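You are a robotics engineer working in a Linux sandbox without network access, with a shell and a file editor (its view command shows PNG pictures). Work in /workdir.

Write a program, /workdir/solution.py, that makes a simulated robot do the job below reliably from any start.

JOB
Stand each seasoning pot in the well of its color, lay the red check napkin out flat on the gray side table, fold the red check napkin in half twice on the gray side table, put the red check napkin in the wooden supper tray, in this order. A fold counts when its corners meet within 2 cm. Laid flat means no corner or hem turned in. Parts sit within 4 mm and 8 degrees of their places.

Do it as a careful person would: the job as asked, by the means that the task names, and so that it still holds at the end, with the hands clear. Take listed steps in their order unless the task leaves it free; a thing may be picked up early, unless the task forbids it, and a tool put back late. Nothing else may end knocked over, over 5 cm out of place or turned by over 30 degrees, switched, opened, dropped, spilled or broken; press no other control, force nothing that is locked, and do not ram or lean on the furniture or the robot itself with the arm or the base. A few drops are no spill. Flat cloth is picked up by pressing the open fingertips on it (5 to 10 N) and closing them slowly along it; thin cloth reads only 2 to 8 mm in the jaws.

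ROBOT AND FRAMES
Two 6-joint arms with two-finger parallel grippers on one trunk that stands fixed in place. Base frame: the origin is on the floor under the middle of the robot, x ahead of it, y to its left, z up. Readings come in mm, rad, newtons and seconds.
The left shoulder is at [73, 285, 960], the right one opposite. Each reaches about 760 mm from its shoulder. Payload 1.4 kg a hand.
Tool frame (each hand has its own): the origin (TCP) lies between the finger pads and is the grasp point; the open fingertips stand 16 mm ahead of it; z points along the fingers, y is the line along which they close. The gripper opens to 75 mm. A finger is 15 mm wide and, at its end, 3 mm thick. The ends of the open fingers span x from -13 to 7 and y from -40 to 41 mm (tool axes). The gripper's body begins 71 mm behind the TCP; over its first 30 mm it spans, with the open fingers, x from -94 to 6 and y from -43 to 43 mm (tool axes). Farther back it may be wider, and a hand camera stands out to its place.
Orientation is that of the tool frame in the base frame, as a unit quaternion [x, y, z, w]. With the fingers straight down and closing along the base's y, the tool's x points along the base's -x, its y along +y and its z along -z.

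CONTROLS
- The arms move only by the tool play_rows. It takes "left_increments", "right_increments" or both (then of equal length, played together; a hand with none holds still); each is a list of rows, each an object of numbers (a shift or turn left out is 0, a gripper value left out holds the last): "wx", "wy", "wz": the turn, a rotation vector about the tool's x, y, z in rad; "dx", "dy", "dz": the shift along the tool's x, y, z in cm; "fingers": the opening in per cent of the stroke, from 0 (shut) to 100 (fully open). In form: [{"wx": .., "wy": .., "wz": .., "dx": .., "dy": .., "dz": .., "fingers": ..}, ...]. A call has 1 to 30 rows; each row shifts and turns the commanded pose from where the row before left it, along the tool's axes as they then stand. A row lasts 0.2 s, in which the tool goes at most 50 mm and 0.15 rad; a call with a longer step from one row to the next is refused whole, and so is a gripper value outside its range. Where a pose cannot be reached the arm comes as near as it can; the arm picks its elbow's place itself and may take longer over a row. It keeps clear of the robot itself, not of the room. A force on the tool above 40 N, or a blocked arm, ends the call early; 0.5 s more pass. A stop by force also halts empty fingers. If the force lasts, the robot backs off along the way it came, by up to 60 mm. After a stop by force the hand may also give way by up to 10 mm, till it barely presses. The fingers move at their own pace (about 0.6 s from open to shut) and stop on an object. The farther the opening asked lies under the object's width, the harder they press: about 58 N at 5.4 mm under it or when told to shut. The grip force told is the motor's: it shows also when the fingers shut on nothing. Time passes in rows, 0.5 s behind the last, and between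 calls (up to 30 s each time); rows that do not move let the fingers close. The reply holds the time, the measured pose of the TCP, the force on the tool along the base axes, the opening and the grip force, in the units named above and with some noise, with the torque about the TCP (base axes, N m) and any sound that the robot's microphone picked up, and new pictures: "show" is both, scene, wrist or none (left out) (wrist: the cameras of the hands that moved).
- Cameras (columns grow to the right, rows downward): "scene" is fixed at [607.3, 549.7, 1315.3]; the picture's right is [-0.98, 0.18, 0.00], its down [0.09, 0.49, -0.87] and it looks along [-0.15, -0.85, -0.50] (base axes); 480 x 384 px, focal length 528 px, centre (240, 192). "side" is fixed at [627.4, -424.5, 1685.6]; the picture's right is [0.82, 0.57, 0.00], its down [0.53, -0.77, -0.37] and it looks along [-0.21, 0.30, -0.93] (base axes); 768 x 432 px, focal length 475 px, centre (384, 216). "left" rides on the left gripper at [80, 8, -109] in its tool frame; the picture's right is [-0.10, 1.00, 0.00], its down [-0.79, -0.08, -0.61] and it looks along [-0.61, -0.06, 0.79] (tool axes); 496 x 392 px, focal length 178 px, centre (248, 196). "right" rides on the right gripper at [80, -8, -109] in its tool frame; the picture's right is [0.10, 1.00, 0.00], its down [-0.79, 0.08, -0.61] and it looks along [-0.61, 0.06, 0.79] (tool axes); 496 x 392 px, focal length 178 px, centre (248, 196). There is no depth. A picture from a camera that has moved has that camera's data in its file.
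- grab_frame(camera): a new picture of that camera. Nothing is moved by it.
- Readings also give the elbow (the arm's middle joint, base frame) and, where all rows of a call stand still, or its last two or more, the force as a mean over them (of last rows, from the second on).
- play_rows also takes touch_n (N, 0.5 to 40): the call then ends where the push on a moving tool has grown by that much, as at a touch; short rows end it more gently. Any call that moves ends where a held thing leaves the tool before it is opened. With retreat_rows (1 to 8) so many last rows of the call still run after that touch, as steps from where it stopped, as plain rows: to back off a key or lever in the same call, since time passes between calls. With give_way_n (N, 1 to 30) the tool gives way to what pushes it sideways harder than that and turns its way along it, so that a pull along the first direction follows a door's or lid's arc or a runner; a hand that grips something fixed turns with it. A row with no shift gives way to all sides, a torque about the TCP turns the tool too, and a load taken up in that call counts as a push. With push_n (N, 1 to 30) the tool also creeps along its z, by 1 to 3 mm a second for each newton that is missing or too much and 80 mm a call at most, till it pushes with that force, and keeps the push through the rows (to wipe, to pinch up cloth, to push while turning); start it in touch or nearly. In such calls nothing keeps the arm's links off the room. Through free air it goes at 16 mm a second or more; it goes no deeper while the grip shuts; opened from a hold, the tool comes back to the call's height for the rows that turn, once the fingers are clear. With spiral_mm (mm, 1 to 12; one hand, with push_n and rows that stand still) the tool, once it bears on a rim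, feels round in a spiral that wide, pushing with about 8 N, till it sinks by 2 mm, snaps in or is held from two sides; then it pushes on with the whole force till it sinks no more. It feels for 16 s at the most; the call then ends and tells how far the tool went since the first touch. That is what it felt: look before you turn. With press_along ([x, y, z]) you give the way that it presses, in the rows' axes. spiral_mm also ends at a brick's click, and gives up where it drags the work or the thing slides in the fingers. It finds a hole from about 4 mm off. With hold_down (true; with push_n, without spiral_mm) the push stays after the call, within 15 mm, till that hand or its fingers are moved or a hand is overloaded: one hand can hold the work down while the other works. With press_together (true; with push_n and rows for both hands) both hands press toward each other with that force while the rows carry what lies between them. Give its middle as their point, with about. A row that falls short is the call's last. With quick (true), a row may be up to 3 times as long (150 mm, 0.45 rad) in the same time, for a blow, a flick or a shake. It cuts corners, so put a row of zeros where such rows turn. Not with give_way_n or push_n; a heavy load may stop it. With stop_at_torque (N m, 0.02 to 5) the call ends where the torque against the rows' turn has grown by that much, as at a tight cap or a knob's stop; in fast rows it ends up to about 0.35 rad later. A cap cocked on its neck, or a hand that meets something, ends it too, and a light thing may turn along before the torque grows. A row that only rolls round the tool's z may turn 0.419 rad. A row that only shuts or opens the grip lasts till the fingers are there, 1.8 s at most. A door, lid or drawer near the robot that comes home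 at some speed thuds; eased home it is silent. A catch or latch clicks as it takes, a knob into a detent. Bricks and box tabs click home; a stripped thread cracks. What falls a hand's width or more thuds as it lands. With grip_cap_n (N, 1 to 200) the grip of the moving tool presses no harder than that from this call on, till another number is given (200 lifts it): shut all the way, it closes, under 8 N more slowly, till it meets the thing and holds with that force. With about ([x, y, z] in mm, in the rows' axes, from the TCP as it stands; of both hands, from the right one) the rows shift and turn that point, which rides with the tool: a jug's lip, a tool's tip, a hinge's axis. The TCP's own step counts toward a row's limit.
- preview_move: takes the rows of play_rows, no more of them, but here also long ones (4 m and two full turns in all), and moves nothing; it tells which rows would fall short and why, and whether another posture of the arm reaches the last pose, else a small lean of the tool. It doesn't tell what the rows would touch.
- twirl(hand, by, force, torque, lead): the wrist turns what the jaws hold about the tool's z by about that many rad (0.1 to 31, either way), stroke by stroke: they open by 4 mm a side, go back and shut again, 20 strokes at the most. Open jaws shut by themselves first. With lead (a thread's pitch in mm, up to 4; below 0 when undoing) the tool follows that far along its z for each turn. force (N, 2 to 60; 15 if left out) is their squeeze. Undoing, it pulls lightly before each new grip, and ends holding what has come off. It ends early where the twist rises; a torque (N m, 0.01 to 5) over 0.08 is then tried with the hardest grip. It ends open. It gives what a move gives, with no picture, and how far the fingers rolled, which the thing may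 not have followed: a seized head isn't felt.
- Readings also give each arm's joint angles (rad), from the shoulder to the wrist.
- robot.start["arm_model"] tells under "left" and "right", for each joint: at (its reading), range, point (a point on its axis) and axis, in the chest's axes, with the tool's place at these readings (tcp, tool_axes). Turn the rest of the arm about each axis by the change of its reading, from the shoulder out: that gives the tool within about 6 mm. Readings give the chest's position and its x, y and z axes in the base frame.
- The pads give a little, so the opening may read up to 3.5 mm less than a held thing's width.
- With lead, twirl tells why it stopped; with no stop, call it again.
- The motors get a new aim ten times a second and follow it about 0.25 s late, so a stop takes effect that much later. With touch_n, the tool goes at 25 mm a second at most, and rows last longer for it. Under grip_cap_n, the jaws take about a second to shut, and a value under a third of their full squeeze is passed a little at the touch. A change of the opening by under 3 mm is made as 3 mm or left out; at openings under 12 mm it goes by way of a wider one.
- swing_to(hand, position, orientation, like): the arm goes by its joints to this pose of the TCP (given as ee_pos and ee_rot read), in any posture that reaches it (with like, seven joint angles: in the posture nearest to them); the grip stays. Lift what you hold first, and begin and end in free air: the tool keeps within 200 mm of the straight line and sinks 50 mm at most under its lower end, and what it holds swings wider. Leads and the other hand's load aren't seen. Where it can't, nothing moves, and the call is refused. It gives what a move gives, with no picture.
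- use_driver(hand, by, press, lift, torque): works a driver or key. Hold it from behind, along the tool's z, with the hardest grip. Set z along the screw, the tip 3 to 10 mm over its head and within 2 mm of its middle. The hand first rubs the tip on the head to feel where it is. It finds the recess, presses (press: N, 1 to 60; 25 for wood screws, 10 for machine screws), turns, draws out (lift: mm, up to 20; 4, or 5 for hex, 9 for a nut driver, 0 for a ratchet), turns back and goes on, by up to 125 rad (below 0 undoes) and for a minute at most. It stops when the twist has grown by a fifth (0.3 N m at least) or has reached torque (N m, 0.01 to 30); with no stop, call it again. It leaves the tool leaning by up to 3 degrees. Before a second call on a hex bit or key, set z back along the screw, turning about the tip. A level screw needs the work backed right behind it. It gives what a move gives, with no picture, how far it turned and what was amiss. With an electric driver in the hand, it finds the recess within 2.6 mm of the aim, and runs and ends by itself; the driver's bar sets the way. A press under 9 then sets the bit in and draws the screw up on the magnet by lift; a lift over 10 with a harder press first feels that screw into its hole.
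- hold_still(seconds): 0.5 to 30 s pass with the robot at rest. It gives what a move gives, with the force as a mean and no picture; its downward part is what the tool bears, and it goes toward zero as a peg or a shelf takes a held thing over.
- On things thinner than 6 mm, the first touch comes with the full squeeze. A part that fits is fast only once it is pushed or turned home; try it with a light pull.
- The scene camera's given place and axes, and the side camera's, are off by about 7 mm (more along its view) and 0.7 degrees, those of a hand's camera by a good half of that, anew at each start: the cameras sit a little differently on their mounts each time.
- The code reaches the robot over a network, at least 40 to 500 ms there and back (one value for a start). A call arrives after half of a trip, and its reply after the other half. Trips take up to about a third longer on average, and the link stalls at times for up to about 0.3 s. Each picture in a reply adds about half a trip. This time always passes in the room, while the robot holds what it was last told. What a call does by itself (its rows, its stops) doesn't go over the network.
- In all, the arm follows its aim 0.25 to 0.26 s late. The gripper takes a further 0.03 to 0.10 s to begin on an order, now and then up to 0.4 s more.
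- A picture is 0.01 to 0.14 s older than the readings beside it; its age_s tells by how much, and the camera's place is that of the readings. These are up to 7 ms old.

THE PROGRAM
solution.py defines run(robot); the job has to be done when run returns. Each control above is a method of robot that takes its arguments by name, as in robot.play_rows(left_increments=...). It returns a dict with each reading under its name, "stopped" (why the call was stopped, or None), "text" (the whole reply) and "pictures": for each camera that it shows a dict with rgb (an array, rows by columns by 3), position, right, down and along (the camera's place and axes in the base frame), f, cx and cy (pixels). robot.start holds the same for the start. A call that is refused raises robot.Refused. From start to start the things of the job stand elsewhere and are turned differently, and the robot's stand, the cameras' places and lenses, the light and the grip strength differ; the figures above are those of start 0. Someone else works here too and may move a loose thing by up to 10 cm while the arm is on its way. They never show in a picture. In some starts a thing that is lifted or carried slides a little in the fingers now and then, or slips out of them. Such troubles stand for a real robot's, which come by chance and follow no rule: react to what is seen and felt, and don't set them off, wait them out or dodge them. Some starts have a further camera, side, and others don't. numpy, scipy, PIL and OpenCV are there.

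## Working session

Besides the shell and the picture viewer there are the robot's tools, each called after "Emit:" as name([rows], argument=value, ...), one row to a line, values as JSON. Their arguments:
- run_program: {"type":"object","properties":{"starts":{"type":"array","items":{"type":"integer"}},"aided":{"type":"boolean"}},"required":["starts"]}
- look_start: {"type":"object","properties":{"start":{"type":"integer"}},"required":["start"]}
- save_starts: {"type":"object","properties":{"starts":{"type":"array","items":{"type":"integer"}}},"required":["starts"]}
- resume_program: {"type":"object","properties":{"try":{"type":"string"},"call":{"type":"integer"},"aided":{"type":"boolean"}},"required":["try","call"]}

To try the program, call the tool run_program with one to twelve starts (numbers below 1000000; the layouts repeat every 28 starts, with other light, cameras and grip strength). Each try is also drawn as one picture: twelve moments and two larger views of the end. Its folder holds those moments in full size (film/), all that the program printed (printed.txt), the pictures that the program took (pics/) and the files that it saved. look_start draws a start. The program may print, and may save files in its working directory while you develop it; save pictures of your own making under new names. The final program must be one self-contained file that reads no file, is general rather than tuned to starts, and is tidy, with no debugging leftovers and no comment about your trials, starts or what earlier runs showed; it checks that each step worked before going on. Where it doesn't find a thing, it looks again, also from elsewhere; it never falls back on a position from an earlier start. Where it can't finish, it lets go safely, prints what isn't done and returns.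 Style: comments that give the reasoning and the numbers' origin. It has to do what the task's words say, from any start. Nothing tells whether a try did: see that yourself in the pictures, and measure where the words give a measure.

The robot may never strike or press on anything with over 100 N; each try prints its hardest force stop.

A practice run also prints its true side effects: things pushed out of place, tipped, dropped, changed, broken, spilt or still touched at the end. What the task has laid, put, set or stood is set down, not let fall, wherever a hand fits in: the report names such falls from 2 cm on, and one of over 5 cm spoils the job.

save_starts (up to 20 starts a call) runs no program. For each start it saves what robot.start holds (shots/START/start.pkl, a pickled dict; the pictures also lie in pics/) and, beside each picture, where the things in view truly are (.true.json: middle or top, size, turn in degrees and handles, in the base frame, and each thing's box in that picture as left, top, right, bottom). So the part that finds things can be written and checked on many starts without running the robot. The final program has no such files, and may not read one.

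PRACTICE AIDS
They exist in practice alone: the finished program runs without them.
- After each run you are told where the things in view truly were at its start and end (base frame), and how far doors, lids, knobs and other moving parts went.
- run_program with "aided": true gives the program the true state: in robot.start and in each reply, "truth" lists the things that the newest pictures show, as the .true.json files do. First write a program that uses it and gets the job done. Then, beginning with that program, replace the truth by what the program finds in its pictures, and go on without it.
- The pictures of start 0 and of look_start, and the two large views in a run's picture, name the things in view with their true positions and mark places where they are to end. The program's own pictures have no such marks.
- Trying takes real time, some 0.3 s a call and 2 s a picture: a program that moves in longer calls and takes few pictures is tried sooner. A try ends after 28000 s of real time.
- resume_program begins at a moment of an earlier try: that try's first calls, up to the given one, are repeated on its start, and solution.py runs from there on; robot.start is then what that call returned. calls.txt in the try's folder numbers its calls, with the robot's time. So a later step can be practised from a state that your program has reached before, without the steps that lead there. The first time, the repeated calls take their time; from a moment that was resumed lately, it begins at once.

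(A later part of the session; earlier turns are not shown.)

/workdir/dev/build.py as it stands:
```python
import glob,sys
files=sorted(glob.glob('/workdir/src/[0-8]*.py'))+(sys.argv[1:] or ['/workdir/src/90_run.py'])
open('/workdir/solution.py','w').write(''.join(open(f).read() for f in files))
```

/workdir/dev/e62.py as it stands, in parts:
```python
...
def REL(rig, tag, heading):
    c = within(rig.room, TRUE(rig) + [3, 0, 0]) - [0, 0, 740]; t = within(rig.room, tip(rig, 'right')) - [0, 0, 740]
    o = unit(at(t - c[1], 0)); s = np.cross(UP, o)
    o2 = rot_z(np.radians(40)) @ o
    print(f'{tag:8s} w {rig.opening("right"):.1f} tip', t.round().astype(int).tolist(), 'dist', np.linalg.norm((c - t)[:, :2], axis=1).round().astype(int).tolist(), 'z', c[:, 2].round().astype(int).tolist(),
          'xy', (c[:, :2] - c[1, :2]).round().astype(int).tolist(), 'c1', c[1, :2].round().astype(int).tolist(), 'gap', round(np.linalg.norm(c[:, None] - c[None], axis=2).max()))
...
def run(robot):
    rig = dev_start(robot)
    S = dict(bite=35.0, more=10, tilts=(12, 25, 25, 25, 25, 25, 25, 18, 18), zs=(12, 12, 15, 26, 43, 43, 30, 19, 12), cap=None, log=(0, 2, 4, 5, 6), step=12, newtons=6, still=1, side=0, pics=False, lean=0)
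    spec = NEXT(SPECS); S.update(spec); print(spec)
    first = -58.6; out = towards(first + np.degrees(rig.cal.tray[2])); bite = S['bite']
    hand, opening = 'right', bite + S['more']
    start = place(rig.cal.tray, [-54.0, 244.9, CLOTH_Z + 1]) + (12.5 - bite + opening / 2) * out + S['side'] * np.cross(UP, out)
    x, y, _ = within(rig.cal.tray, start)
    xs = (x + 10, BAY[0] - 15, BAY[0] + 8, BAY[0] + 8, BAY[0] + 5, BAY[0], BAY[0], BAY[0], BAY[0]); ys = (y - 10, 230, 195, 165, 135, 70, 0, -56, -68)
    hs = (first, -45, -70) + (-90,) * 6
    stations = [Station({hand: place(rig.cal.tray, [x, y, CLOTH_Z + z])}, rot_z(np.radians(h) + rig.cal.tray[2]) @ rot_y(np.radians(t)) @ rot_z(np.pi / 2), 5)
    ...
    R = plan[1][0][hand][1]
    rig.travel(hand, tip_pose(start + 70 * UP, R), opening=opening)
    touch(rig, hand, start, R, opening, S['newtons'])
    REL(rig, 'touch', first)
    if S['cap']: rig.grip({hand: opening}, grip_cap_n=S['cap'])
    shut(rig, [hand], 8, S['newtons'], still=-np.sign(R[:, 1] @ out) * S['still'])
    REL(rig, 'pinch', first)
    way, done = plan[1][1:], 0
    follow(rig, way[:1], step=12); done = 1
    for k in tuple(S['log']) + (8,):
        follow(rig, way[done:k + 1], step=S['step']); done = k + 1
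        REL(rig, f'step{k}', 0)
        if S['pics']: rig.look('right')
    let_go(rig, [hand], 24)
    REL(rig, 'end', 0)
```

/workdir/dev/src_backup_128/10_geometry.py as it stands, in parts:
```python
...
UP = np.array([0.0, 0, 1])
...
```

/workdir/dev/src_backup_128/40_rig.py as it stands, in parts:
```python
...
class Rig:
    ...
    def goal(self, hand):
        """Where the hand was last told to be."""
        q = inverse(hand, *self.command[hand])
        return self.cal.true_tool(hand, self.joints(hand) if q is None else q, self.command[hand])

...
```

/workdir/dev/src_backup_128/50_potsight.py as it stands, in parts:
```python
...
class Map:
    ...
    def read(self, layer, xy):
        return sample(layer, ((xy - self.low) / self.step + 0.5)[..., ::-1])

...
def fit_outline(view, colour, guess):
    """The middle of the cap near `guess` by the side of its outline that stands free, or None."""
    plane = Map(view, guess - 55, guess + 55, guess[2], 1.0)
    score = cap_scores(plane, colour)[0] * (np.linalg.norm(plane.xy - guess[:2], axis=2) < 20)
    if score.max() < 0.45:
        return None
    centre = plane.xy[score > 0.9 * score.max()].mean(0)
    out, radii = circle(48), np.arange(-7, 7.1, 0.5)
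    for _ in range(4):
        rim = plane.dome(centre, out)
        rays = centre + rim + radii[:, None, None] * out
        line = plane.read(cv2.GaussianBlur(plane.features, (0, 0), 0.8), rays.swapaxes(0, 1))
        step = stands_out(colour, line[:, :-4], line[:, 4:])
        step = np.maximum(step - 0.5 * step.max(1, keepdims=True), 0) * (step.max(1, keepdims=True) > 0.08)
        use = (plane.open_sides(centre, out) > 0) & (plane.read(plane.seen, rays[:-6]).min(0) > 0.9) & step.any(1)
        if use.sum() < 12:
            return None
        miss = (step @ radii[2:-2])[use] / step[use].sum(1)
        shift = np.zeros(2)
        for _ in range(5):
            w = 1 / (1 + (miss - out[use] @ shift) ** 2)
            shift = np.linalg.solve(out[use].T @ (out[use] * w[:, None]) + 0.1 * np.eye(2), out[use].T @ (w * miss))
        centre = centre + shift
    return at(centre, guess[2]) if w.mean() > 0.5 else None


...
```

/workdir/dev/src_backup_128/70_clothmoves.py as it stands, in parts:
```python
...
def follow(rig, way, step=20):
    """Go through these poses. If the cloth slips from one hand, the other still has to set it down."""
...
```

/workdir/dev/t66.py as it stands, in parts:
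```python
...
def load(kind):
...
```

```bash
cd /workdir; cat src/75_spread.py
```

```text
# ------------------------------------------------------- spreading the napkin
FREE_MIDDLES = (313, 335, 352)   # y of the napkin's middle: between the tray and the neighbours, or more to the left
HANG_Z = 1040.0           # the napkin's length over the table
LEAST_SPAN = 85.0         # between two pinches, which only hands that lean apart can manage
CORNER_INSET = 55.0       # a pinch nearer to a corner leaves it curled
STROKE = 62.0             # the cloth in a pinch's ridge, and on from there towards the corner
# The ways of the fingertips (x, height) that lay a hanging napkin down. Held by a hem, it is drawn over
# the table's edge, which irons it. A heap is laid towards the robot, so that what hung free lies beyond.
HEM_LAYING = ((-272, 297), (-268, 225), (-232, 145), (-170, 80), (-100, 42), (-35, 20), (10, 12), (34, 6))
HEAP_LAYING = ((50, 297), (60, 215), (15, 175), (-60, 125), (-125, 60), (-170, 12))
# The same for a hem that is held by its faces, with the fingers' tilt.
FLIPPING = ((-256, 60, -15), (-266, 180, -5), (-274, 297, 0), (-270, 225, 0), (-232, 145, 5), (-170, 80, 15), (-100, 42, 25),
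            (-35, 20, 30), (5, 12, 30), (24, 6, 30))


def survey_cloth(rig):
    """These views cover the free table from both sides, without the hand in the way."""
    views = []
    rig.park_both()
    rig.grip({hand: 75 for hand in SIDE})
    for hand, tour in (("left", [(-20, 410, -15)]), ("right", [(-150, 300, 5), (-40, 280, 10), (70, 320, 15)])):
        poses = [rig.vantage(hand, place(rig.room, [x, y, TABLE_Z]), 960, heading, 0) for x, y, heading in tour]
        views += [rig.look_from(hand, pose) for pose in poses if pose]
        rig.park(hand)
    region = place(rig.room, [-310, 100, 0]), place(rig.room, [WALLS[0], 522, 0]), CLOTH_Z - 1
    align([view for view in views if view.name == "right"], *region)
    return Sight(views, *region)


class Hold:
    """Two points to pinch, on the napkin's side `out`."""

    def __init__(self, merit, points, out, on_hem):
        self.merit, self.out, self.on_hem = merit, unit(at(out, 0)), on_hem
        self.points = [at(point, CLOTH_Z) for point in points]
        self.middle = np.mean(self.points, 0)
        self.wide = on_hem and np.linalg.norm(points[1] - points[0]) > 160


class Flipping:
    """What is done with a hem that is held by its faces."""

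    def onward(self, rig, points, push):
        return carrying(rig, on_line(rig, points, push), FLIPPING[:4]) + carrying(rig, on_line(rig, points, 0), FLIPPING[4:])

    def carry(self, rig, way):
        """Lift the napkin until it hangs before the table, and lay it down the other way up."""
        follow(rig, way[:3], step=20)
        follow(rig, way[3:], step=15)
        DEBUG_SYM(rig, 'laid')
        comb_out(rig)


class Hem(Flipping):
    """A piece of hem that lies in the open on the napkin's side `out`, as far as it can be followed. For both of
    its ends, `corners` tells whether a corner belongs there, `whole` whether that shows, and `ends` how far along it lies."""

    def __init__(self, sight, patch, k):
        junctions = patch.hems[k]
        self.sight, self.out = sight, unit(np.mean([STEPS[k] @ patch.nodes[index][1] for index in junctions], 0))
        self.along = np.array([-self.out[1], self.out[0]])
        line = [patch.nodes[index][0] for index in junctions]
        (self.ends, self.hidden), (self.corners, self.whole) = np.zeros((2, 2)), np.zeros((2, 2), bool)
        for i, sign in enumerate((-1, 1)):
            step, side = STEPS[(k + sign) % 4], patch.hems[(k + sign) % 4]
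            last = max(junctions, key=lambda index: step @ index)
            missing = step @ np.subtract(side[0], last) if len(side) > 1 else -1
            self.corners[i] = 0 <= missing < 5
            if self.corners[i]:
                self.ends[i] = sign * patch.nodes[last][0] @ self.along + CHECK * (1 + missing)
                self.whole[i] = all(patch.shows(sight, last + (missing + 0.5) * step + STEPS[k] / 2, way) for way in (step, STEPS[k]))
                self.hidden[i] = CHECK * missing * (not self.whole[i])
            else:
                line += list(sight.outline(patch.nodes[last][0] + CHECK * self.out, sign * self.along, self.out) - CHECK * self.out)
                self.ends[i] = max(sign * self.along @ point for point in line)
        self.line = np.array(sorted(line, key=lambda point: point @ self.along))
        self.complete = self.corners.all() and patch.steps_across(STEPS[k - 1]) == CHECKS - 2
        self.merit = (60 + 7 * len(junctions) + self.spans(CORNER_INSET).sum() + 29 * (self.corners + 0.7 * self.whole).sum()
                      + self.complete * (40 + 40 * self.whole.sum()))
        if len(patch.hems[k - 2]) > 7 and patch.steps_across(STEPS[k]) < CHECKS - 2:
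            self.merit -= 70   # this hem or the opposite one is a fold
        # A short straight edge without a corner may as well be a fold.
        self.sure = self.corners.any() or len(junctions) >= 10

    def spans(self, inset):
        """How far along the hem the hands go, if they keep `inset` from its corners."""
        spans = self.ends - np.where(self.corners, inset, 12)
        if not self.corners.all():
            spans -= ~self.corners * max(spans.sum() - (CHECK * CHECKS - 2 * np.mean(inset)), 0) / (~self.corners).sum()
        return spans

    def points(self, spans, depth):
        return np.array([s * self.along + (np.interp(s, self.line @ self.along, self.line @ self.out) + CHECK - depth) * self.out
                         for s in spans * [-1, 1]])

    def hold(self):
        spans = self.spans(CORNER_INSET)
        spans += self.corners * np.clip(135 - spans.sum(), 0, 12)
        return Hold(self.merit, self.points(spans, CHECK), self.out, True)

    def abreast(self, depth):
        """A point for each hand, this deep in from the hem, when that faces the robot."""
        return dict(zip(SIDE, (at(point, CLOTH_Z) for point in self.points(self.spans(INSET + self.hidden), depth))))


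class OpenSheet(Sheet, Flipping):
    """The napkin when it lies open but for its corners."""

    def __init__(self, rig, sight):
        super().__init__(rig, sight)
        for hand, sign in SIDE.items():
            missing = min(self.missing(sign * self.left, -self.ahead))
            self.insets[hand] += CHECK * min(missing, 4) * (missing > 1)

    def missing(self, side, end):
        """How many checks do not show at the corner in these directions, along its end and along its side."""
        corner = self.middle + (self.half_width - 0.5) * side + (CHECKS - 1) / 2 * end
        return [next((k for k in range(CHECKS) if self.patch.shows(self.sight, corner - k * along, out)), CHECKS)
                for along, out in ((side, end), (end, side))]


def hems(sight):
    """The hems in all views together and in each of them."""
    found = [Hem(part, patch, k) for part in [sight] + sight.parts for patch in part.patches for k in range(4) if len(patch.hems[k]) > 1]
    return [hem for hem in found if hem.sure]


def heap_holds(rig, sight, inset):
    """Holds on any two ends of whatever lies there."""
    cloth = footprint(rig, sight)
    if not len(cloth):
        return
    ends = [cloth[np.argsort(abs(s.max() - s - np.clip((np.ptp(s) - 105) / 2, 25, inset)))[:len(cloth) // 6 + 1]].mean(0)
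            for s in circle(16) @ cloth.T]
    for i, j in zip(*np.triu_indices(16, 4)):
        across = np.cross(UP, at(ends[j] - ends[i], 0))
        if j - i <= 12 and np.linalg.norm(across) > LEAST_SPAN and abs(unit(across)[0]) > 0.5:
            out = (ends[i] + ends[j]) / 2 - cloth.mean(0)
            yield Hold(0.5 * np.linalg.norm(across), (ends[i], ends[j]), out, False)


def pair(middle, line, width, **options):
    """A station with both hands on a level line of this bearing, from the right hand to the left one."""
    return Station({hand: middle + SIDE[hand] * width / 2 * towards(line) for hand in SIDE},
                   rot_z(np.radians(line - 90)), **options)


class Spreading:
    """Lifting the napkin by a hold, stretching it, and laying it down with its middle at `y`."""

    def __init__(self, rig, hold, sight):
        self.rig, self.hold, self.sight, self.y, self.way = rig, hold, sight, None, None
        self.care = 1 if hold.on_hem else 0.03
        self.across = 90 + np.degrees(rig.room[2])
        left = np.cross(UP, hold.out) if hold.on_hem else towards(self.across)
        self.tips = dict(zip(SIDE, sorted(hold.points, key=lambda point: -point @ left)))

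    def hanging(self, width):
        return pair(place(self.rig.room, [-110, self.y, HANG_Z]), self.across, width, care=0.4 * self.care)

    def lifting(self, tips):
        """The napkin is peeled off the table before it is turned, since dragging it sideways would roll it up."""
        middle, chord = (tips["left"] + tips["right"]) / 2, tips["left"] - tips["right"]
        line, width, top = bearing(chord), np.linalg.norm(chord), self.hanging(0).tips["left"]
        peel = -self.hold.out if self.hold.on_hem else (top - middle) / 100
        points = [at(middle + back * peel, z) for back, z in ((0, 810), (20, 890), (45, 965), (70, HANG_Z))]
        turned = [pair(point, line, width, care=0.4 * self.care) for point in points]
        turned += [pair(points[-1] + s * (top - points[-1]), line + s * wrap(self.across - line), width, care=0.4 * self.care)
                   for s in (1 / 3, 2 / 3)]
        return turned + [self.hanging(width)]

    def laying(self, width):
        strokes = {hand: SIDE[hand] * STROKE * towards(self.across) for hand in SIDE}
        return [pair(place(self.rig.room, [x, self.y, CLOTH_Z + z]), self.across, width, care=self.care * (0.4 + ramp(z, 200, 50)),
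                     strokes=strokes if z < 8 and self.hold.wide else ())
                for x, z in (HEM_LAYING if self.hold.on_hem else HEAP_LAYING)]

    def plan(self):
        """Plan the whole way, and return its cost."""
        chord, plans = self.tips["left"] - self.tips["right"], [(BARRED, None, None)]
        if (abs(wrap(self.across - bearing(chord))) > 105 or np.linalg.norm(chord) < LEAST_SPAN   # the arms cannot cross
                or len(on_table(self.rig, np.array(self.hold.points)[:, :2])) < 2):
            return BARRED
        for self.y in FREE_MIDDLES:
            plan = plan_way(self.rig, taking(self.tips, rot_z(np.radians(bearing(chord) - 90)), self.care) + self.lifting(self.tips)
                            + self.laying(np.linalg.norm(chord)), PINCH_OPENING)
            plans += [(*plan, self.y)] if plan else []
            if plan and plan[0] < 70:
                break
        cost, self.way, self.y = min(plans, key=lambda plan: plan[0])
        return cost

    def pull_taut(self):
        """Move the hands apart until they lag, which they do by 1 mm for each newton. Returns their span."""
        rig, width = self.rig, span(self.rig)
        while width < 330 and width - span(rig) < 7 and all(holds_cloth(rig, hand) for hand in SIDE):
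            width += 12
            plan = plan_way(rig, [self.hanging(width)], 10, held=True)
            if not plan:
                break
            follow(rig, plan[1], step=12)
        LOG('   taut', round(width), round(span(rig)), rig.opening('left'), rig.opening('right'))
        return span(rig) - 3

    def run(self):
        """False if the napkin could not be taken by this hold."""
        rig, hold = self.rig, self.hold
        LOG('OP', 'wide' if hold.wide else 'hem' if hold.on_hem else 'heap', round(bearing(hold.out)), round(hold.merit), self.y, [within(rig.room, p)[:2].round().tolist() for p in hold.points])
        tips = take(rig, self.way[:2], self.sight if hold.on_hem else None, -8 * hold.on_hem * hold.out)
        if not tips:
            return False
        up = self.lifting(tips)
        way = held_way(rig, up + self.laying(np.linalg.norm(tips["left"] - tips["right"])), PINCH_OPENING)
        if not way:
            let_go(rig, SIDE)
            return False
        follow(rig, way[:len(up)], step=25)
        width = self.pull_taut()
        if not all(holds_cloth(rig, hand) for hand in SIDE):
            raise Trouble("the napkin has slipped")
        downs = (held_way(rig, self.laying(narrower), PINCH_OPENING) for narrower in np.arange(width, 70, -25))
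        follow(rig, next(filter(None, downs), way[len(up):]), step=15)
        if hold.wide:
            # One hand smooths its corner while the other one holds the hem.
            unpinch(rig, "right", -STROKE * towards(self.across))
            press_cloth(rig, ["right"], [{}] * 3, 10, hold_down=True)
            unpinch(rig, "left", STROKE * towards(self.across))
            withdraw(rig, SIDE, 65)
        else:
            let_go(rig, SIDE)
        return True


class Peeling:
    """Opening a neatly folded napkin by its far side. Fingers that shut across an edge get the upper half only."""

    def __init__(self, rig, sight):
        patch = sight.patches[0]
        (middle, left), out = patch.frame(90), side_facing(sight, 0)
        aside = max(patch.steps_across(left) / 2 + 1 - CORNER_INSET / CHECK, 3.2) * left
        points = [at(patch.around(middle + sign * aside)[0], CLOTH_Z) for sign in SIDE.values()]
        self.rig, self.way = rig, None
        self.hold = Hold(600, [p + (sight.reach(p, out) - 10) * out for p in points], out, True)
        self.tips = dict(zip(SIDE, self.hold.points))

    def plan(self):
        rig, middle = self.rig, at(self.hold.middle, CLOTH_Z)
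        width, y = np.linalg.norm(self.tips["left"] - self.tips["right"]), np.clip(within(rig.room, middle)[1], 313, 352)
        ends = {hand: place(rig.room, [0, y + sign * width / 2, CLOTH_Z]) for hand, sign in SIDE.items()}
        plan = plan_way(rig, taking(self.tips, rot_z(np.radians(bearing(self.hold.out) + 90)), 20)
                        + carrying(rig, self.tips, ((0, 40, 0), (-50, 140, 0)))
                        + carrying(rig, ends, ((-230, 240, 0),) + FLIPPING[2:]), PINCH_OPENING)
        cost, self.way = plan or (BARRED, None)
        return cost

    def run(self):
        LOG('OP peel')
        if not take(self.rig, self.way[:2]):
            return False
        follow(self.rig, self.way[2:], step=15)
        let_go(self.rig, SIDE)
        return True


def span(rig):
    return np.linalg.norm(tip(rig, "left") - tip(rig, "right"))


class Spreader:
    """Opens the napkin step by step, and keeps in mind what the earlier steps have shown."""

    def __init__(self, rig):
        self.rig = rig
        self.missed = []            # the middles of holds that could not be taken
        self.most, self.whim, self.slides = 0, 0, 0
        self.patience = 9           # for the steps of `finish` in a row

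    def options(self, sight):
        """Merit, middle and move for the best holds, the best first. When those have not helped, chance gets a say."""
        rig, count = self.rig, len(sight.patches[0].nodes) if sight.patches else 0
        if not self.slides:
            self.whim = 0 if count > self.most + 10 or not self.most else min(self.whim + 15, 70)
        self.most = max(self.most, count, 1)
        moves = [(hold.merit, hold, Spreading(rig, hold, sight)) for hold in heap_holds(rig, sight, 42 + 6 * min(len(self.missed), 2))]
        if count_folds(sight) and rig.dice.random() < 0.6:
            peeling = Peeling(rig, sight)
            moves.append((peeling.hold.merit, peeling.hold, peeling))
        for hem in hems(sight):
            hold = hem.hold()
            # Hands take the napkin's sides only at full stretch and twisted.
            moves.append((hem.merit - 100 * ramp(hem.out[0], 0.5, 0.1), hold, Spreading(rig, hold, sight)))
            # A heap that is slid to the table's edge may topple over it.
            if hem.spans(INSET + hem.hidden).sum() > 110 and hem.out[0] < 0.45 and self.slides < 3 and sight.share > 0.7:
                moves.append((hem.merit + 20 + 70 * hem.complete, hold, Scooping(rig, hem)))
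        # Several views may show the same hem, which shall not get several chances.
        luck = (not self.slides) * self.whim * rig.dice.normal(0, [1, 1, 0])
        options = [(merit + luck @ hold.out + rig.dice.normal(0, self.whim / 5), hold.middle, move) for merit, hold, move in moves
                   if all(np.linalg.norm(hold.middle - other) > 18 for other in self.missed)]
        return sorted(options, key=lambda option: -option[0])[:30]

    def finish(self, sheet):
        """Turning the napkin over by its hem shakes out corners that are turned in. False if that cannot be done."""
        self.patience -= 1
        scooping = Scooping(self.rig, sheet)
        if scooping.plan() >= BARRED:
            return False
        self.patience -= not scooping.run()
        return True

    def step(self, sight):
        if count_folds(sight) == 0 and self.patience > 0 and self.finish(OpenSheet(self.rig, sight)):
            return
        self.patience = 9
        options, best = self.options(sight), (-np.inf, None, None)
        for merit, middle, move in options:
            cost = move.plan() if merit - 10 > best[0] else BARRED
            if cost < BARRED and merit - 0.6 * cost > best[0]:
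                best = merit - 0.6 * cost, middle, move
        _, middle, move = best
        LOG('   options', [(round(m), type(h).__name__[:2], round(bearing(h.piece.out if type(h) is Scooping else h.hold.out))) for m, _, h in options[:7]], 'best', round(max(best[0], -999)), 'whim', self.whim)
        self.slides = self.slides + 1 if isinstance(move, Scooping) and not move.scooping else 0
        if not move:
            LOG('OP fetch')
            self.missed = []
            fetch(self.rig, sight)
            return
        self.missed.append(middle)
        if move.run():
            self.missed = []
        else: LOG('OP miss')


def fetch(rig, sight):
    """Draw the napkin, by its leading part, to where both hands reach it."""
    cloth = footprint(rig, sight)
    if not len(cloth):
        return False
    shift = place(rig.room, [-110, FREE_MIDDLES[0], 0]) - at(cloth.mean(0), 0)
    leading = cloth[cloth @ shift[:2] >= np.percentile(cloth @ shift[:2], rig.dice.uniform(0, 60))]
    point = at(leading[np.linalg.norm(leading - leading.mean(0), axis=1).argmin()], sight.plane.z + 1)
    for lift in (130, 60):
        ends = [point + lift * UP, point + shift + lift * UP, point + shift + 25 * unit(shift) + 15 * UP]
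        way = cheapest(plan_way(rig, taking({hand: point}, np.eye(3), 0.02) + [Station({hand: end}, np.eye(3), 0.02) for end in ends],
                                PINCH_OPENING) for hand in SIDE)
        if way:
            break
    if not way or not take(rig, way[:1]):
        return False
    follow(rig, way[1:])
    let_go(rig, way[0])
    return True


def set_down(rig):
    """After any trouble with the napkin: bring it down on the free table with one hand, and park both."""
    holding = [hand for hand in SIDE if holds_cloth(rig, hand)]
    for hand in SIDE:
        if hand not in holding[-1:]:
            let_go(rig, [hand])
            rig.park(hand)
    for hand in holding[-1:]:
        start, end = tip(rig, hand), place(rig.room, [-130, FREE_MIDDLES[0] + 60 * SIDE[hand], CLOTH_Z + 15])
        points = [at(start, max(start[2], 900)), at(end + [120, 0, 0], max(start[2], 900)), end + [70, 0, 90], end]
        way = held_way(rig, [Station({hand: point}, np.eye(3), 0.02) for point in points], PINCH_OPENING)
        if not way:
            raise Trouble("there is no way to set the napkin down")
        follow(rig, way)
        let_go(rig, [hand])
        rig.park(hand)
```

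Emit:
resume_program(try="128_start179", call=584, aided=true)

```text
start 179: the program ran to its end; ended at 1204 s after 41 calls; force stops 0; side effects: none; picture: runs/129_start179/film.png
truly, at the start (base frame, mm): white seasoning pot middle [345.0, -416.0, 768.0], turned 70.0 degrees; black seasoning pot middle [341.0, -324.0, 768.0], turned -121.0 degrees; red seasoning pot middle [311.0, -495.0, 768.0], turned 68.0 degrees; green seasoning pot middle [407.0, -169.0, 768.0], turned 29.0 degrees; red check napkin middle [509.0, -111.0, 755.0], its own corners [[462.0, -123.0, 755.0], [521.0, -186.0, 742.0], [574.0, -138.0, 745.0], [516.0, 27.0, 742.0]], 23% lying open; gray side table top [485.0, 65.0, 740.0], turned -90.0 degrees; wooden supper tray top [557.0, -380.0, 745.0], turned -90.0 degrees; piston ring middle [420.0, 170.0, 744.0], turned -90.0 degrees; roll of ground lamb middle [510.0, 167.0, 777.0], turned -90.0 degrees; wooden supper tray middle [530.0, -380.0, 752.0], turned -90.0 degrees; small ceramic coaster middle [510.0, 167.0, 743.0], turned 0.0 degrees; piston middle [425.0, 255.0, 757.0], turned -90.0 degrees; hand wheel middle [347.0, 285.0, 747.0], turned -90.0 degrees; stuffer barrel middle [510.0, 249.0, 782.0], turned -90.0 degrees
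truly, at the end (base frame, mm): white seasoning pot middle [420.0, -299.0, 774.0], turned 85.0 degrees; black seasoning pot middle [419.0, -353.0, 774.0], turned -121.0 degrees; red seasoning pot middle [419.0, -406.0, 774.0], turned 98.0 degrees; green seasoning pot middle [419.0, -461.0, 774.0], turned 29.0 degrees; red check napkin middle [547.0, -389.0, 749.0], its own corners [[480.0, -324.0, 751.0], [478.0, -313.0, 748.0], [480.0, -314.0, 749.0], [487.0, -312.0, 750.0]], 25% lying open; gray side table top [485.0, 65.0, 740.0], turned -90.0 degrees; wooden supper tray top [557.0, -380.0, 745.0], turned -90.0 degrees; wooden supper tray middle [530.0, -380.0, 752.0], turned -90.0 degrees; hand wheel middle [347.0, 285.0, 747.0], turned -90.0 degrees; stuffing nozzle middle [350.0, 382.0, 750.0], turned 0.0 degrees; piston middle [425.0, 255.0, 757.0], turned -90.0 degrees; piston ring middle [420.0, 170.0, 744.0], turned -90.0 degrees; stuffer base middle [473.0, 385.0, 820.0], turned -90.0 degrees; stuffer barrel middle [510.0, 249.0, 782.0], turned -90.0 degrees; roll of ground lamb middle [510.0, 167.0, 777.0], turned -90.0 degrees; small ceramic coaster middle [510.0, 167.0, 743.0], turned 0.0 degrees
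{'log': (0, 1, 2, 3, 4, 5, 6), 'pics': True}
cost 7 [((32, 20), 0), ((32, 23), 12), ((45, 37), 25), ((20, 32), 25), ((0, 28), 25), ((0, 28), 25), ((0, 32), 25), ((0, 32), 25), ((-5, 19), 4), ((-5, 19), 4)]
touch    w 45.0 tip [-53, 247, 5] dist [154, 146, 145, 155] z [4, 1, 2, 2] xy [[-8, 2], [0, 0], [2, 2], [-5, 9]] c1 [-176, 326] gap 10
pinch    w 2.1 tip [-56, 259, 5] dist [135, 128, 127, 137] z [3, 1, 1, 2] xy [[-8, 0], [0, 0], [1, 1], [-7, 6]] c1 [-174, 308] gap 9
step0    w 2.1 tip [-52, 239, 9] dist [140, 136, 135, 143] z [4, 1, 2, 2] xy [[-5, -1], [0, 0], [2, 2], [-5, 7]] c1 [-169, 307] gap 9
step1    w 2.3 tip [1, 235, 8] dist [140, 137, 137, 145] z [5, 2, 2, 3] xy [[-4, -3], [0, 0], [1, 2], [-6, 6]] c1 [-129, 279] gap 9
step2    w 2.3 tip [25, 201, 8] dist [140, 149, 147, 146] z [5, 3, 4, 4] xy [[8, -5], [0, 0], [2, 0], [6, 5]] c1 [-104, 275] gap 10
step3    w 2.3 tip [27, 169, 17] dist [140, 149, 147, 146] z [5, 3, 4, 4] xy [[7, -7], [0, 0], [2, -1], [8, 3]] c1 [-83, 271] gap 10
step4    w 2.3 tip [31, 135, 45] dist [132, 141, 139, 138] z [5, 3, 4, 3] xy [[6, -7], [0, 0], [2, 0], [8, 4]] c1 [-68, 235] gap 11
step5    w 2.3 tip [25, 69, 46] dist [136, 146, 144, 143] z [5, 3, 4, 4] xy [[5, -8], [0, 0], [2, -1], [8, 2]] c1 [-54, 192] gap 10
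step6    w 2.3 tip [26, 0, 34] dist [133, 141, 139, 136] z [29, 33, 34, 36] xy [[2, -8], [0, 0], [2, -1], [9, 0]] c1 [-53, 117] gap 13
step8    w 2.1 tip [25, -66, 17] dist [145, 155, 154, 151] z [11, 8, 9, 10] xy [[2, -10], [0, 0], [2, 0], [9, 1]] c1 [-52, 68] gap 13
end      w 64.7 tip [15, -68, 77] dist [141, 152, 150, 149] z [11, 8, 9, 10] xy [[2, -11], [0, 0], [2, -1], [9, 1]] c1 [-52, 69] gap 14
```

```bash
cd /workdir; sed -n 1,122p src/40_rig.py; cat runs/129_start179/log.txt | cut -c1-200
```

```text
# -------------------------------------------------------------------- motion
def increments(poses):
    """The rows that lead from each of these poses to the next."""
    steps = [np.r_[R0.T @ (p1 - p0) / 10, rotvec(R0.T @ R1)] for (p0, R0), (p1, R1) in zip(poses, poses[1:])]
    return [dict(zip(("dx", "dy", "dz", "wx", "wy", "wz"), step.tolist())) for step in steps]


class Rig:
    """Both arms, commanded by true poses: (position, rotation) pairs in the base frame."""

    def __init__(self, robot):
        self.robot, self.reading = robot, robot.start
        self.command = {hand: read_pose(self.reading, hand) for hand in SIDE}
        self.touched = {}   # hand: its height when a stop or a push last shifted its command
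        self.fixed = [name for name in robot.start["pictures"] if name not in SIDE]
        self.cal = Calibration(np.zeros(3), self.fixed + list(SIDE))
        self.room = None   # the tray's frame at the start, which tells where the walls are
        self.pots = {}   # colour: middle of the cap, for the pots that stand somewhere
        self.dice = np.random.default_rng(0)
        self.handled = None   # the colour of the pot that the fingers are meant to touch

    def joints(self, hand):
        return np.delete(self.reading[hand + "_joint angles"], 2)

    def tool(self, hand):
        """Where the hand is."""
        return self.cal.true_tool(hand, self.joints(hand), read_pose(self.reading, hand))

    def goal(self, hand):
        """Where the hand was last told to be."""
        q = inverse(hand, *self.command[hand])
        return self.cal.true_tool(hand, self.joints(hand) if q is None else q, self.command[hand])

    def opening(self, hand):
        return self.reading[hand + "_gripper_width"]

    def clearance(self, hand, pose, opening=75.0, ignore=None, trunk=True):
        """The least gap between the hand and the trunk or the room, pots included and the table's top left out."""
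        points = hand_points(hand, pose, opening)
        x, y, z = np.moveaxis(points, -1, 0)
        u, v, _ = np.moveaxis(within(self.room, points), -1, 0)
        gaps = [WALLS[0] - u, v - WALLS[1]] + trunk * [np.maximum(x - TRUNK_X, z - TRUNK_Z)]
        gaps += [np.max([front - u, right - v, z - top], 0) for front, right, top in NEIGHBOURS]
        gaps += [np.maximum(np.hypot(x - cap[0], y - cap[1]) - POT_RADIUS, z - cap[2] - CAP_RISE)
                 for colour, cap in self.pots.items() if colour != ignore]
        return np.min(gaps, (0, -1))

    def slack(self, hand, pose):
        """How far (rad) the arm stays from its joints' limits in this pose; below 0 out of reach."""
        q = self.cal.read_joints(hand, pose)
        return -1.0 if q is None else min((q - JOINT_MIN).min(), (JOINT_MAX - q).min())

    def play(self, rows, **options):
        """Play rows for one or both hands; returns why they stopped early, or None."""
        self.reading = self.robot.play_rows(**{hand + "_increments": r for hand, r in rows.items()}, **options)
        lost = self.reading["stopped"] or "push_n" in options or "out of reach" in self.reading["text"]
        for hand in rows:
            p, R = self.command[hand]
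            for row in rows[hand]:
                p = p + R @ [10 * row.get(k, 0) for k in ("dx", "dy", "dz")]
                R = R @ rot([row.get(k, 0) for k in ("wx", "wy", "wz")])
            self.command[hand] = p, R
            # A stop or a push shifts the command by an unknown amount. The reading stands in
            # for it, and does so well once the hand has come free of what it touched.
            height = self.tool(hand)[0][2]
            if lost or height > self.touched.get(hand, np.inf) + 8:
                self.command[hand] = read_pose(self.reading, hand)
                self.touched[hand] = height if lost else np.inf
        return self.reading["stopped"]

    def told(self, hand, pose):
        """What to ask for so that the hand truly gets this pose."""
        q = self.cal.read_joints(hand, pose, JOINT_MIN[2])
        if q is None:
            raise Trouble(f"the {hand} hand does not reach {pose[0].round()}")
        return forward(hand, q)[:2]

    def allows(self, paths, most=20):
        """Whether the robot itself finds that its arms get past each other, and within `most` mm of these poses."""
        try:
            text = self.robot.preview_move(**{
                hand + "_increments": increments([self.command[hand]] + [self.told(hand, pose) for pose in poses])
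                for hand, poses in paths.items()})["text"]
        except (Trouble, self.robot.Refused) as e:
            LOG('   PREVIEW refused', e)
            return False
        if 'every row' not in text: LOG('   PREVIEW', text[:200])
        return "other arm" not in text and all(float(mm) < most for mm in re.findall(r"short by ([\d.]+)", text))

    def move(self, paths, step=40.0, opening=None, **options):
        """Go along straight lines through lists of poses, one list for each hand that moves,
        by `step` mm a row at the most. Returns why the move stopped early, or None."""
        paths = {hand: [self.goal(hand)] + poses for hand, poses in paths.items()}
        counts = np.max([[1 + int(max(np.linalg.norm(p1 - p0) / step, np.linalg.norm(rotvec(R0.T @ R1)) / min(0.13, step / 120)))
                          for (p0, R0), (p1, R1) in zip(poses, poses[1:])] for poses in paths.values()], 0)
        rows = {}
        for hand, poses in paths.items():
            fine = [between(a, b, (i + 1) / count) for a, b, count in zip(poses, poses[1:], counts) for i in range(count)]
            # The robot keeps clear of itself, but it does not know the room.
            stack = tuple(np.array(part) for part in zip(poses[0], *fine))
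            gaps = self.clearance(hand, stack, self.opening(hand) if opening is None else opening, self.handled, trunk=False)
            if gaps.min() < min(0, gaps[0]) - 3:
                raise Trouble(f"the {hand} hand has no way to {poses[-1][0].round()}")
            rows[hand] = increments([self.command[hand]] + [self.told(hand, pose) for pose in fine])
            if opening is not None:
                rows[hand][0]["fingers"] = opening / 0.75
        for first in range(0, counts.sum(), 30):
            if self.play({hand: r[first:first + 30] for hand, r in rows.items()}, **options):
                return self.reading["stopped"]
        return None

    def go(self, paths, **options):
        """A move through free air, where nothing should stop it."""
        stopped = self.move(paths, **options)
        if stopped:
            raise Trouble(stopped)

    def grip(self, openings, **options):
        self.play({hand: [{"fingers": mm / 0.75}] for hand, mm in openings.items()}, **options)

CLOTH
SPEC 0
   pressed right [-54.  244.9] (32, 20) [0.8 2.1 0.8] tilts [0.7 0.4 0.4 0.1] [0.18, 0.19, 0.01]
```

```bash
cd /workdir; python3 - <<'EOF'
import pickle,glob,numpy as np,cv2
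fs=sorted(glob.glob('runs/129_start179/views/*.pkl'))
ims=[pickle.load(open(f,'rb'))['picture']['rgb'] for f in fs]
ims=[cv2.resize(np.array(i)[110:392,100:400],None,fx=1.3,fy=1.3,interpolation=cv2.INTER_CUBIC) for i in ims]
print(len(ims))
while len(ims)<8: ims.append(0*ims[0])
cv2.imwrite('v.png',np.vstack([np.hstack(ims[:4]),np.hstack(ims[4:8])])[:,:,::-1])
EOF
```

```text
8
```

View /workdir/v.png

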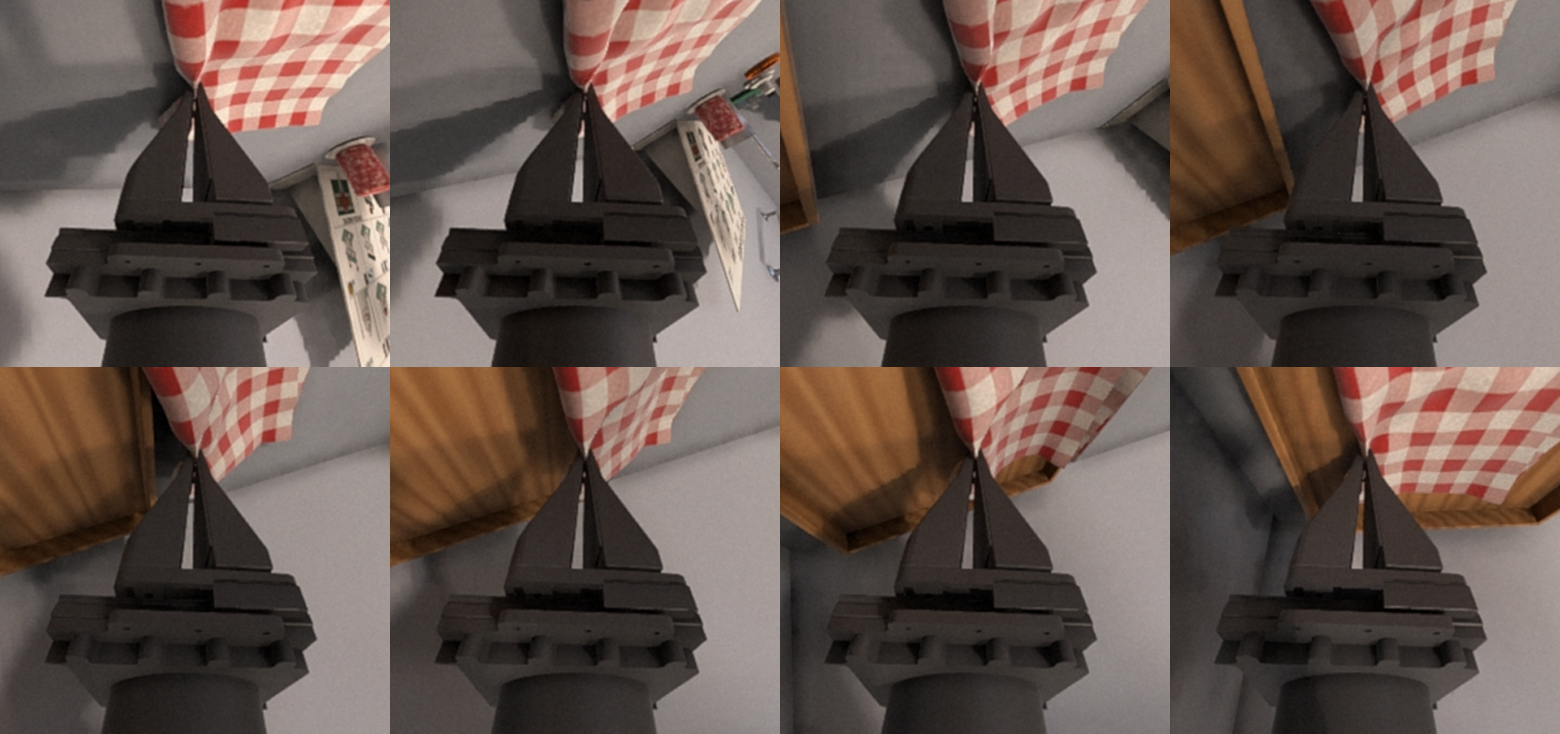

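```bash
cd /workdir; python3 - <<'EOF'
s=open('dev/e62.py').read()
s=s.replace("    follow(rig, way[:1], step=12); done = 1\n","""    for _ in range(4):
        if rig.touched.get(hand, np.inf) == np.inf: break
        p, Rg = rig.goal(hand); follow(rig, [{hand: (p + (16 if _ == 0 else 6) * UP, Rg)}], step=12)
    REL(rig, 'lift', 0); done = 0
""").replace("log=(0, 2, 4, 5, 6)","log=(0, 1, 2, 4)")
open('dev/e62.py','w').write(s)
EOF
cat > dev/specs62.txt <<'EOF'
[dict(),
 dict(tilts=(0,0,0,0,0,0,0,5,10)),
 dict(tilts=(-10,-20,-20,-20,-20,-20,-10,5,10)),
 dict(tilts=(0,0,0,0,0,0,0,5,10), zs=(30,40,50,55,55,55,40,19,12)),
]
EOF
echo 0 > cache/counter; python3 dev/build.py dev/devtools.py dev/cloth3.py dev/e62.py
```

```text
(no output)
```

Emit:
resume_program(try="128_start179", call=584, aided=true)

```text
start 179: the program ran to its end; ended at 1194 s after 28 calls; force stops 0; side effects: none; picture: runs/130_start179/film.png
truly, at the start (base frame, mm): white seasoning pot middle [345.0, -416.0, 768.0], turned 70.0 degrees; black seasoning pot middle [341.0, -324.0, 768.0], turned -121.0 degrees; red seasoning pot middle [311.0, -495.0, 768.0], turned 68.0 degrees; green seasoning pot middle [407.0, -169.0, 768.0], turned 29.0 degrees; red check napkin middle [509.0, -111.0, 755.0], its own corners [[462.0, -123.0, 755.0], [521.0, -186.0, 742.0], [574.0, -138.0, 745.0], [516.0, 27.0, 742.0]], 23% lying open; gray side table top [485.0, 65.0, 740.0], turned -90.0 degrees; wooden supper tray top [557.0, -380.0, 745.0], turned -90.0 degrees; piston ring middle [420.0, 170.0, 744.0], turned -90.0 degrees; roll of ground lamb middle [510.0, 167.0, 777.0], turned -90.0 degrees; wooden supper tray middle [530.0, -380.0, 752.0], turned -90.0 degrees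; small ceramic coaster middle [510.0, 167.0, 743.0], turned 0.0 degrees; piston middle [425.0, 255.0, 757.0], turned -90.0 degrees; hand wheel middle [347.0, 285.0, 747.0], turned -90.0 degrees; stuffer barrel middle [510.0, 249.0, 782.0], turned -90.0 degrees
truly, at the end (base frame, mm): white seasoning pot middle [420.0, -299.0, 774.0], turned 85.0 degrees; black seasoning pot middle [419.0, -353.0, 774.0], turned -121.0 degrees; red seasoning pot middle [419.0, -406.0, 774.0], turned 98.0 degrees; green seasoning pot middle [419.0, -461.0, 774.0], turned 29.0 degrees; red check napkin middle [555.0, -389.0, 749.0], its own corners [[495.0, -317.0, 751.0], [497.0, -307.0, 748.0], [499.0, -308.0, 749.0], [502.0, -307.0, 750.0]], 25% lying open; gray side table top [485.0, 65.0, 740.0], turned -90.0 degrees; wooden supper tray top [557.0, -380.0, 745.0], turned -90.0 degrees; wooden supper tray middle [530.0, -380.0, 752.0], turned -90.0 degrees; hand wheel middle [347.0, 285.0, 747.0], turned -90.0 degrees; stuffing nozzle middle [350.0, 382.0, 750.0], turned 0.0 degrees; spindle middle [355.0, 490.0, 784.0], turned 0.0 degrees; spindle holder middle [355.0, 490.0, 755.0], turned -90.0 degrees; piston middle [425.0, 255.0, 757.0], turned -90.0 degrees; piston ring middle [420.0, 170.0, 744.0], turned -90.0 degrees; stuffer base middle [473.0, 385.0, 820.0], turned -90.0 degrees; brass nut middle [333.0, 557.0, 747.0], turned 0.0 degrees
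{}
cost 7 [((32, 20), 0), ((32, 23), 12), ((45, 37), 25), ((20, 32), 25), ((0, 28), 25), ((0, 28), 25), ((0, 32), 25), ((0, 32), 25), ((-5, 19), 4), ((-5, 19), 4)]
touch    w 45.0 tip [-53, 247, 5] dist [154, 146, 145, 155] z [4, 1, 2, 2] xy [[-8, 2], [0, 0], [2, 2], [-5, 9]] c1 [-176, 326] gap 10
pinch    w 2.3 tip [-56, 260, 5] dist [135, 128, 128, 137] z [3, 1, 1, 2] xy [[-7, 0], [0, 0], [1, 1], [-7, 6]] c1 [-174, 308] gap 9
lift     w 2.3 tip [-65, 263, 15] dist [136, 129, 129, 138] z [4, 1, 2, 2] xy [[-8, 0], [0, 0], [1, 1], [-7, 7]] c1 [-182, 316] gap 10
step0    w 2.3 tip [-44, 235, 16] dist [140, 140, 140, 144] z [4, 1, 2, 3] xy [[-1, -3], [0, 0], [1, 1], [-2, 5]] c1 [-166, 304] gap 8
step1    w 2.3 tip [12, 230, 16] dist [140, 145, 144, 145] z [5, 2, 3, 3] xy [[5, -3], [0, 0], [2, 2], [2, 5]] c1 [-127, 274] gap 9
step2    w 2.3 tip [35, 196, 19] dist [139, 145, 145, 146] z [5, 2, 3, 3] xy [[5, -4], [0, 0], [2, 2], [3, 5]] c1 [-88, 274] gap 9
step4    w 2.3 tip [31, 134, 46] dist [133, 139, 139, 138] z [4, 2, 3, 3] xy [[3, -6], [0, 0], [2, 1], [5, 3]] c1 [-56, 243] gap 9
step8    w 2.3 tip [26, -65, 18] dist [144, 152, 150, 150] z [11, 8, 9, 9] xy [[-2, -10], [0, 0], [2, -1], [5, 0]] c1 [-33, 74] gap 12
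end      w 65.0 tip [15, -66, 77] dist [140, 149, 147, 147] z [11, 8, 9, 10] xy [[-2, -10], [0, 0], [2, -1], [5, 0]] c1 [-33, 74] gap 12
```

Emit:
resume_program(try="128_start179", call=584, aided=true)

```text
start 179: the program ran to its end; ended at 1193 s after 28 calls; force stops 0; side effects: none; picture: runs/131_start179/film.png
truly, at the start (base frame, mm): white seasoning pot middle [345.0, -416.0, 768.0], turned 70.0 degrees; black seasoning pot middle [341.0, -324.0, 768.0], turned -121.0 degrees; red seasoning pot middle [311.0, -495.0, 768.0], turned 68.0 degrees; green seasoning pot middle [407.0, -169.0, 768.0], turned 29.0 degrees; red check napkin middle [509.0, -111.0, 755.0], its own corners [[462.0, -123.0, 755.0], [521.0, -186.0, 742.0], [574.0, -138.0, 745.0], [516.0, 27.0, 742.0]], 23% lying open; gray side table top [485.0, 65.0, 740.0], turned -90.0 degrees; wooden supper tray top [557.0, -380.0, 745.0], turned -90.0 degrees; piston ring middle [420.0, 170.0, 744.0], turned -90.0 degrees; roll of ground lamb middle [510.0, 167.0, 777.0], turned -90.0 degrees; wooden supper tray middle [530.0, -380.0, 752.0], turned -90.0 degrees; small ceramic coaster middle [510.0, 167.0, 743.0], turned 0.0 degrees; piston middle [425.0, 255.0, 757.0], turned -90.0 degrees; hand wheel middle [347.0, 285.0, 747.0], turned -90.0 degrees; stuffer barrel middle [510.0, 249.0, 782.0], turned -90.0 degrees
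truly, at the end (base frame, mm): white seasoning pot middle [420.0, -299.0, 774.0], turned 85.0 degrees; black seasoning pot middle [419.0, -353.0, 774.0], turned -121.0 degrees; red seasoning pot middle [419.0, -406.0, 774.0], turned 98.0 degrees; green seasoning pot middle [419.0, -461.0, 774.0], turned 29.0 degrees; red check napkin middle [555.0, -392.0, 750.0], its own corners [[492.0, -315.0, 751.0], [498.0, -314.0, 747.0], [500.0, -316.0, 748.0], [499.0, -307.0, 749.0]], 26% lying open; gray side table top [485.0, 65.0, 740.0], turned -90.0 degrees; wooden supper tray top [557.0, -380.0, 745.0], turned -90.0 degrees; wooden supper tray middle [530.0, -380.0, 752.0], turned -90.0 degrees; hand wheel middle [347.0, 285.0, 747.0], turned -90.0 degrees; stuffing nozzle middle [350.0, 382.0, 750.0], turned 0.0 degrees; spindle middle [355.0, 490.0, 784.0], turned 0.0 degrees; spindle holder middle [355.0, 490.0, 755.0], turned -90.0 degrees; piston middle [425.0, 255.0, 757.0], turned -90.0 degrees; piston ring middle [420.0, 170.0, 744.0], turned -90.0 degrees; stuffer base middle [473.0, 385.0, 820.0], turned -90.0 degrees; brass nut middle [333.0, 557.0, 747.0], turned 0.0 degrees
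{'tilts': (0, 0, 0, 0, 0, 0, 0, 5, 10)}
cost 4 [((32, 12), 0), ((32, 12), 0), ((45, 12), 0), ((20, 20), 0), ((0, 20), 0), ((0, 20), 0), ((0, 20), 0), ((0, 20), 0), ((0, 21), 5), ((-5, 20), -4)]
touch    w 45.0 tip [-54, 247, 5] dist [153, 145, 145, 154] z [4, 1, 2, 2] xy [[-8, 2], [0, 0], [2, 2], [-5, 9]] c1 [-176, 326] gap 10
pinch    w 2.3 tip [-59, 257, 5] dist [134, 127, 126, 136] z [3, 1, 2, 2] xy [[-8, 1], [0, 0], [1, 1], [-7, 7]] c1 [-174, 309] gap 10
lift     w 2.3 tip [-65, 261, 20] dist [136, 128, 128, 136] z [4, 1, 2, 2] xy [[-8, 1], [0, 0], [1, 1], [-6, 7]] c1 [-181, 315] gap 9
step0    w 2.3 tip [-44, 236, 17] dist [139, 134, 134, 143] z [4, 1, 2, 2] xy [[-5, 0], [0, 0], [1, 1], [-6, 7]] c1 [-163, 299] gap 9
step1    w 2.3 tip [11, 232, 17] dist [139, 135, 134, 143] z [4, 2, 2, 3] xy [[-5, -1], [0, 0], [1, 2], [-7, 6]] c1 [-120, 261] gap 9
step2    w 2.3 tip [33, 197, 17] dist [139, 136, 134, 143] z [5, 2, 2, 3] xy [[-4, 1], [0, 0], [2, 1], [-4, 8]] c1 [-80, 272] gap 9
step4    w 2.3 tip [32, 135, 46] dist [131, 127, 127, 135] z [4, 1, 2, 3] xy [[-4, 3], [0, 0], [1, 1], [-1, 9]] c1 [-33, 245] gap 9
step8    w 2.3 tip [24, -66, 13] dist [146, 145, 141, 150] z [11, 7, 8, 9] xy [[-6, -2], [0, 0], [2, -3], [0, 6]] c1 [-32, 67] gap 10
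end      w 64.2 tip [16, -63, 75] dist [140, 139, 136, 145] z [11, 7, 8, 9] xy [[-6, -1], [0, 0], [2, -2], [1, 7]] c1 [-32, 67] gap 11
```

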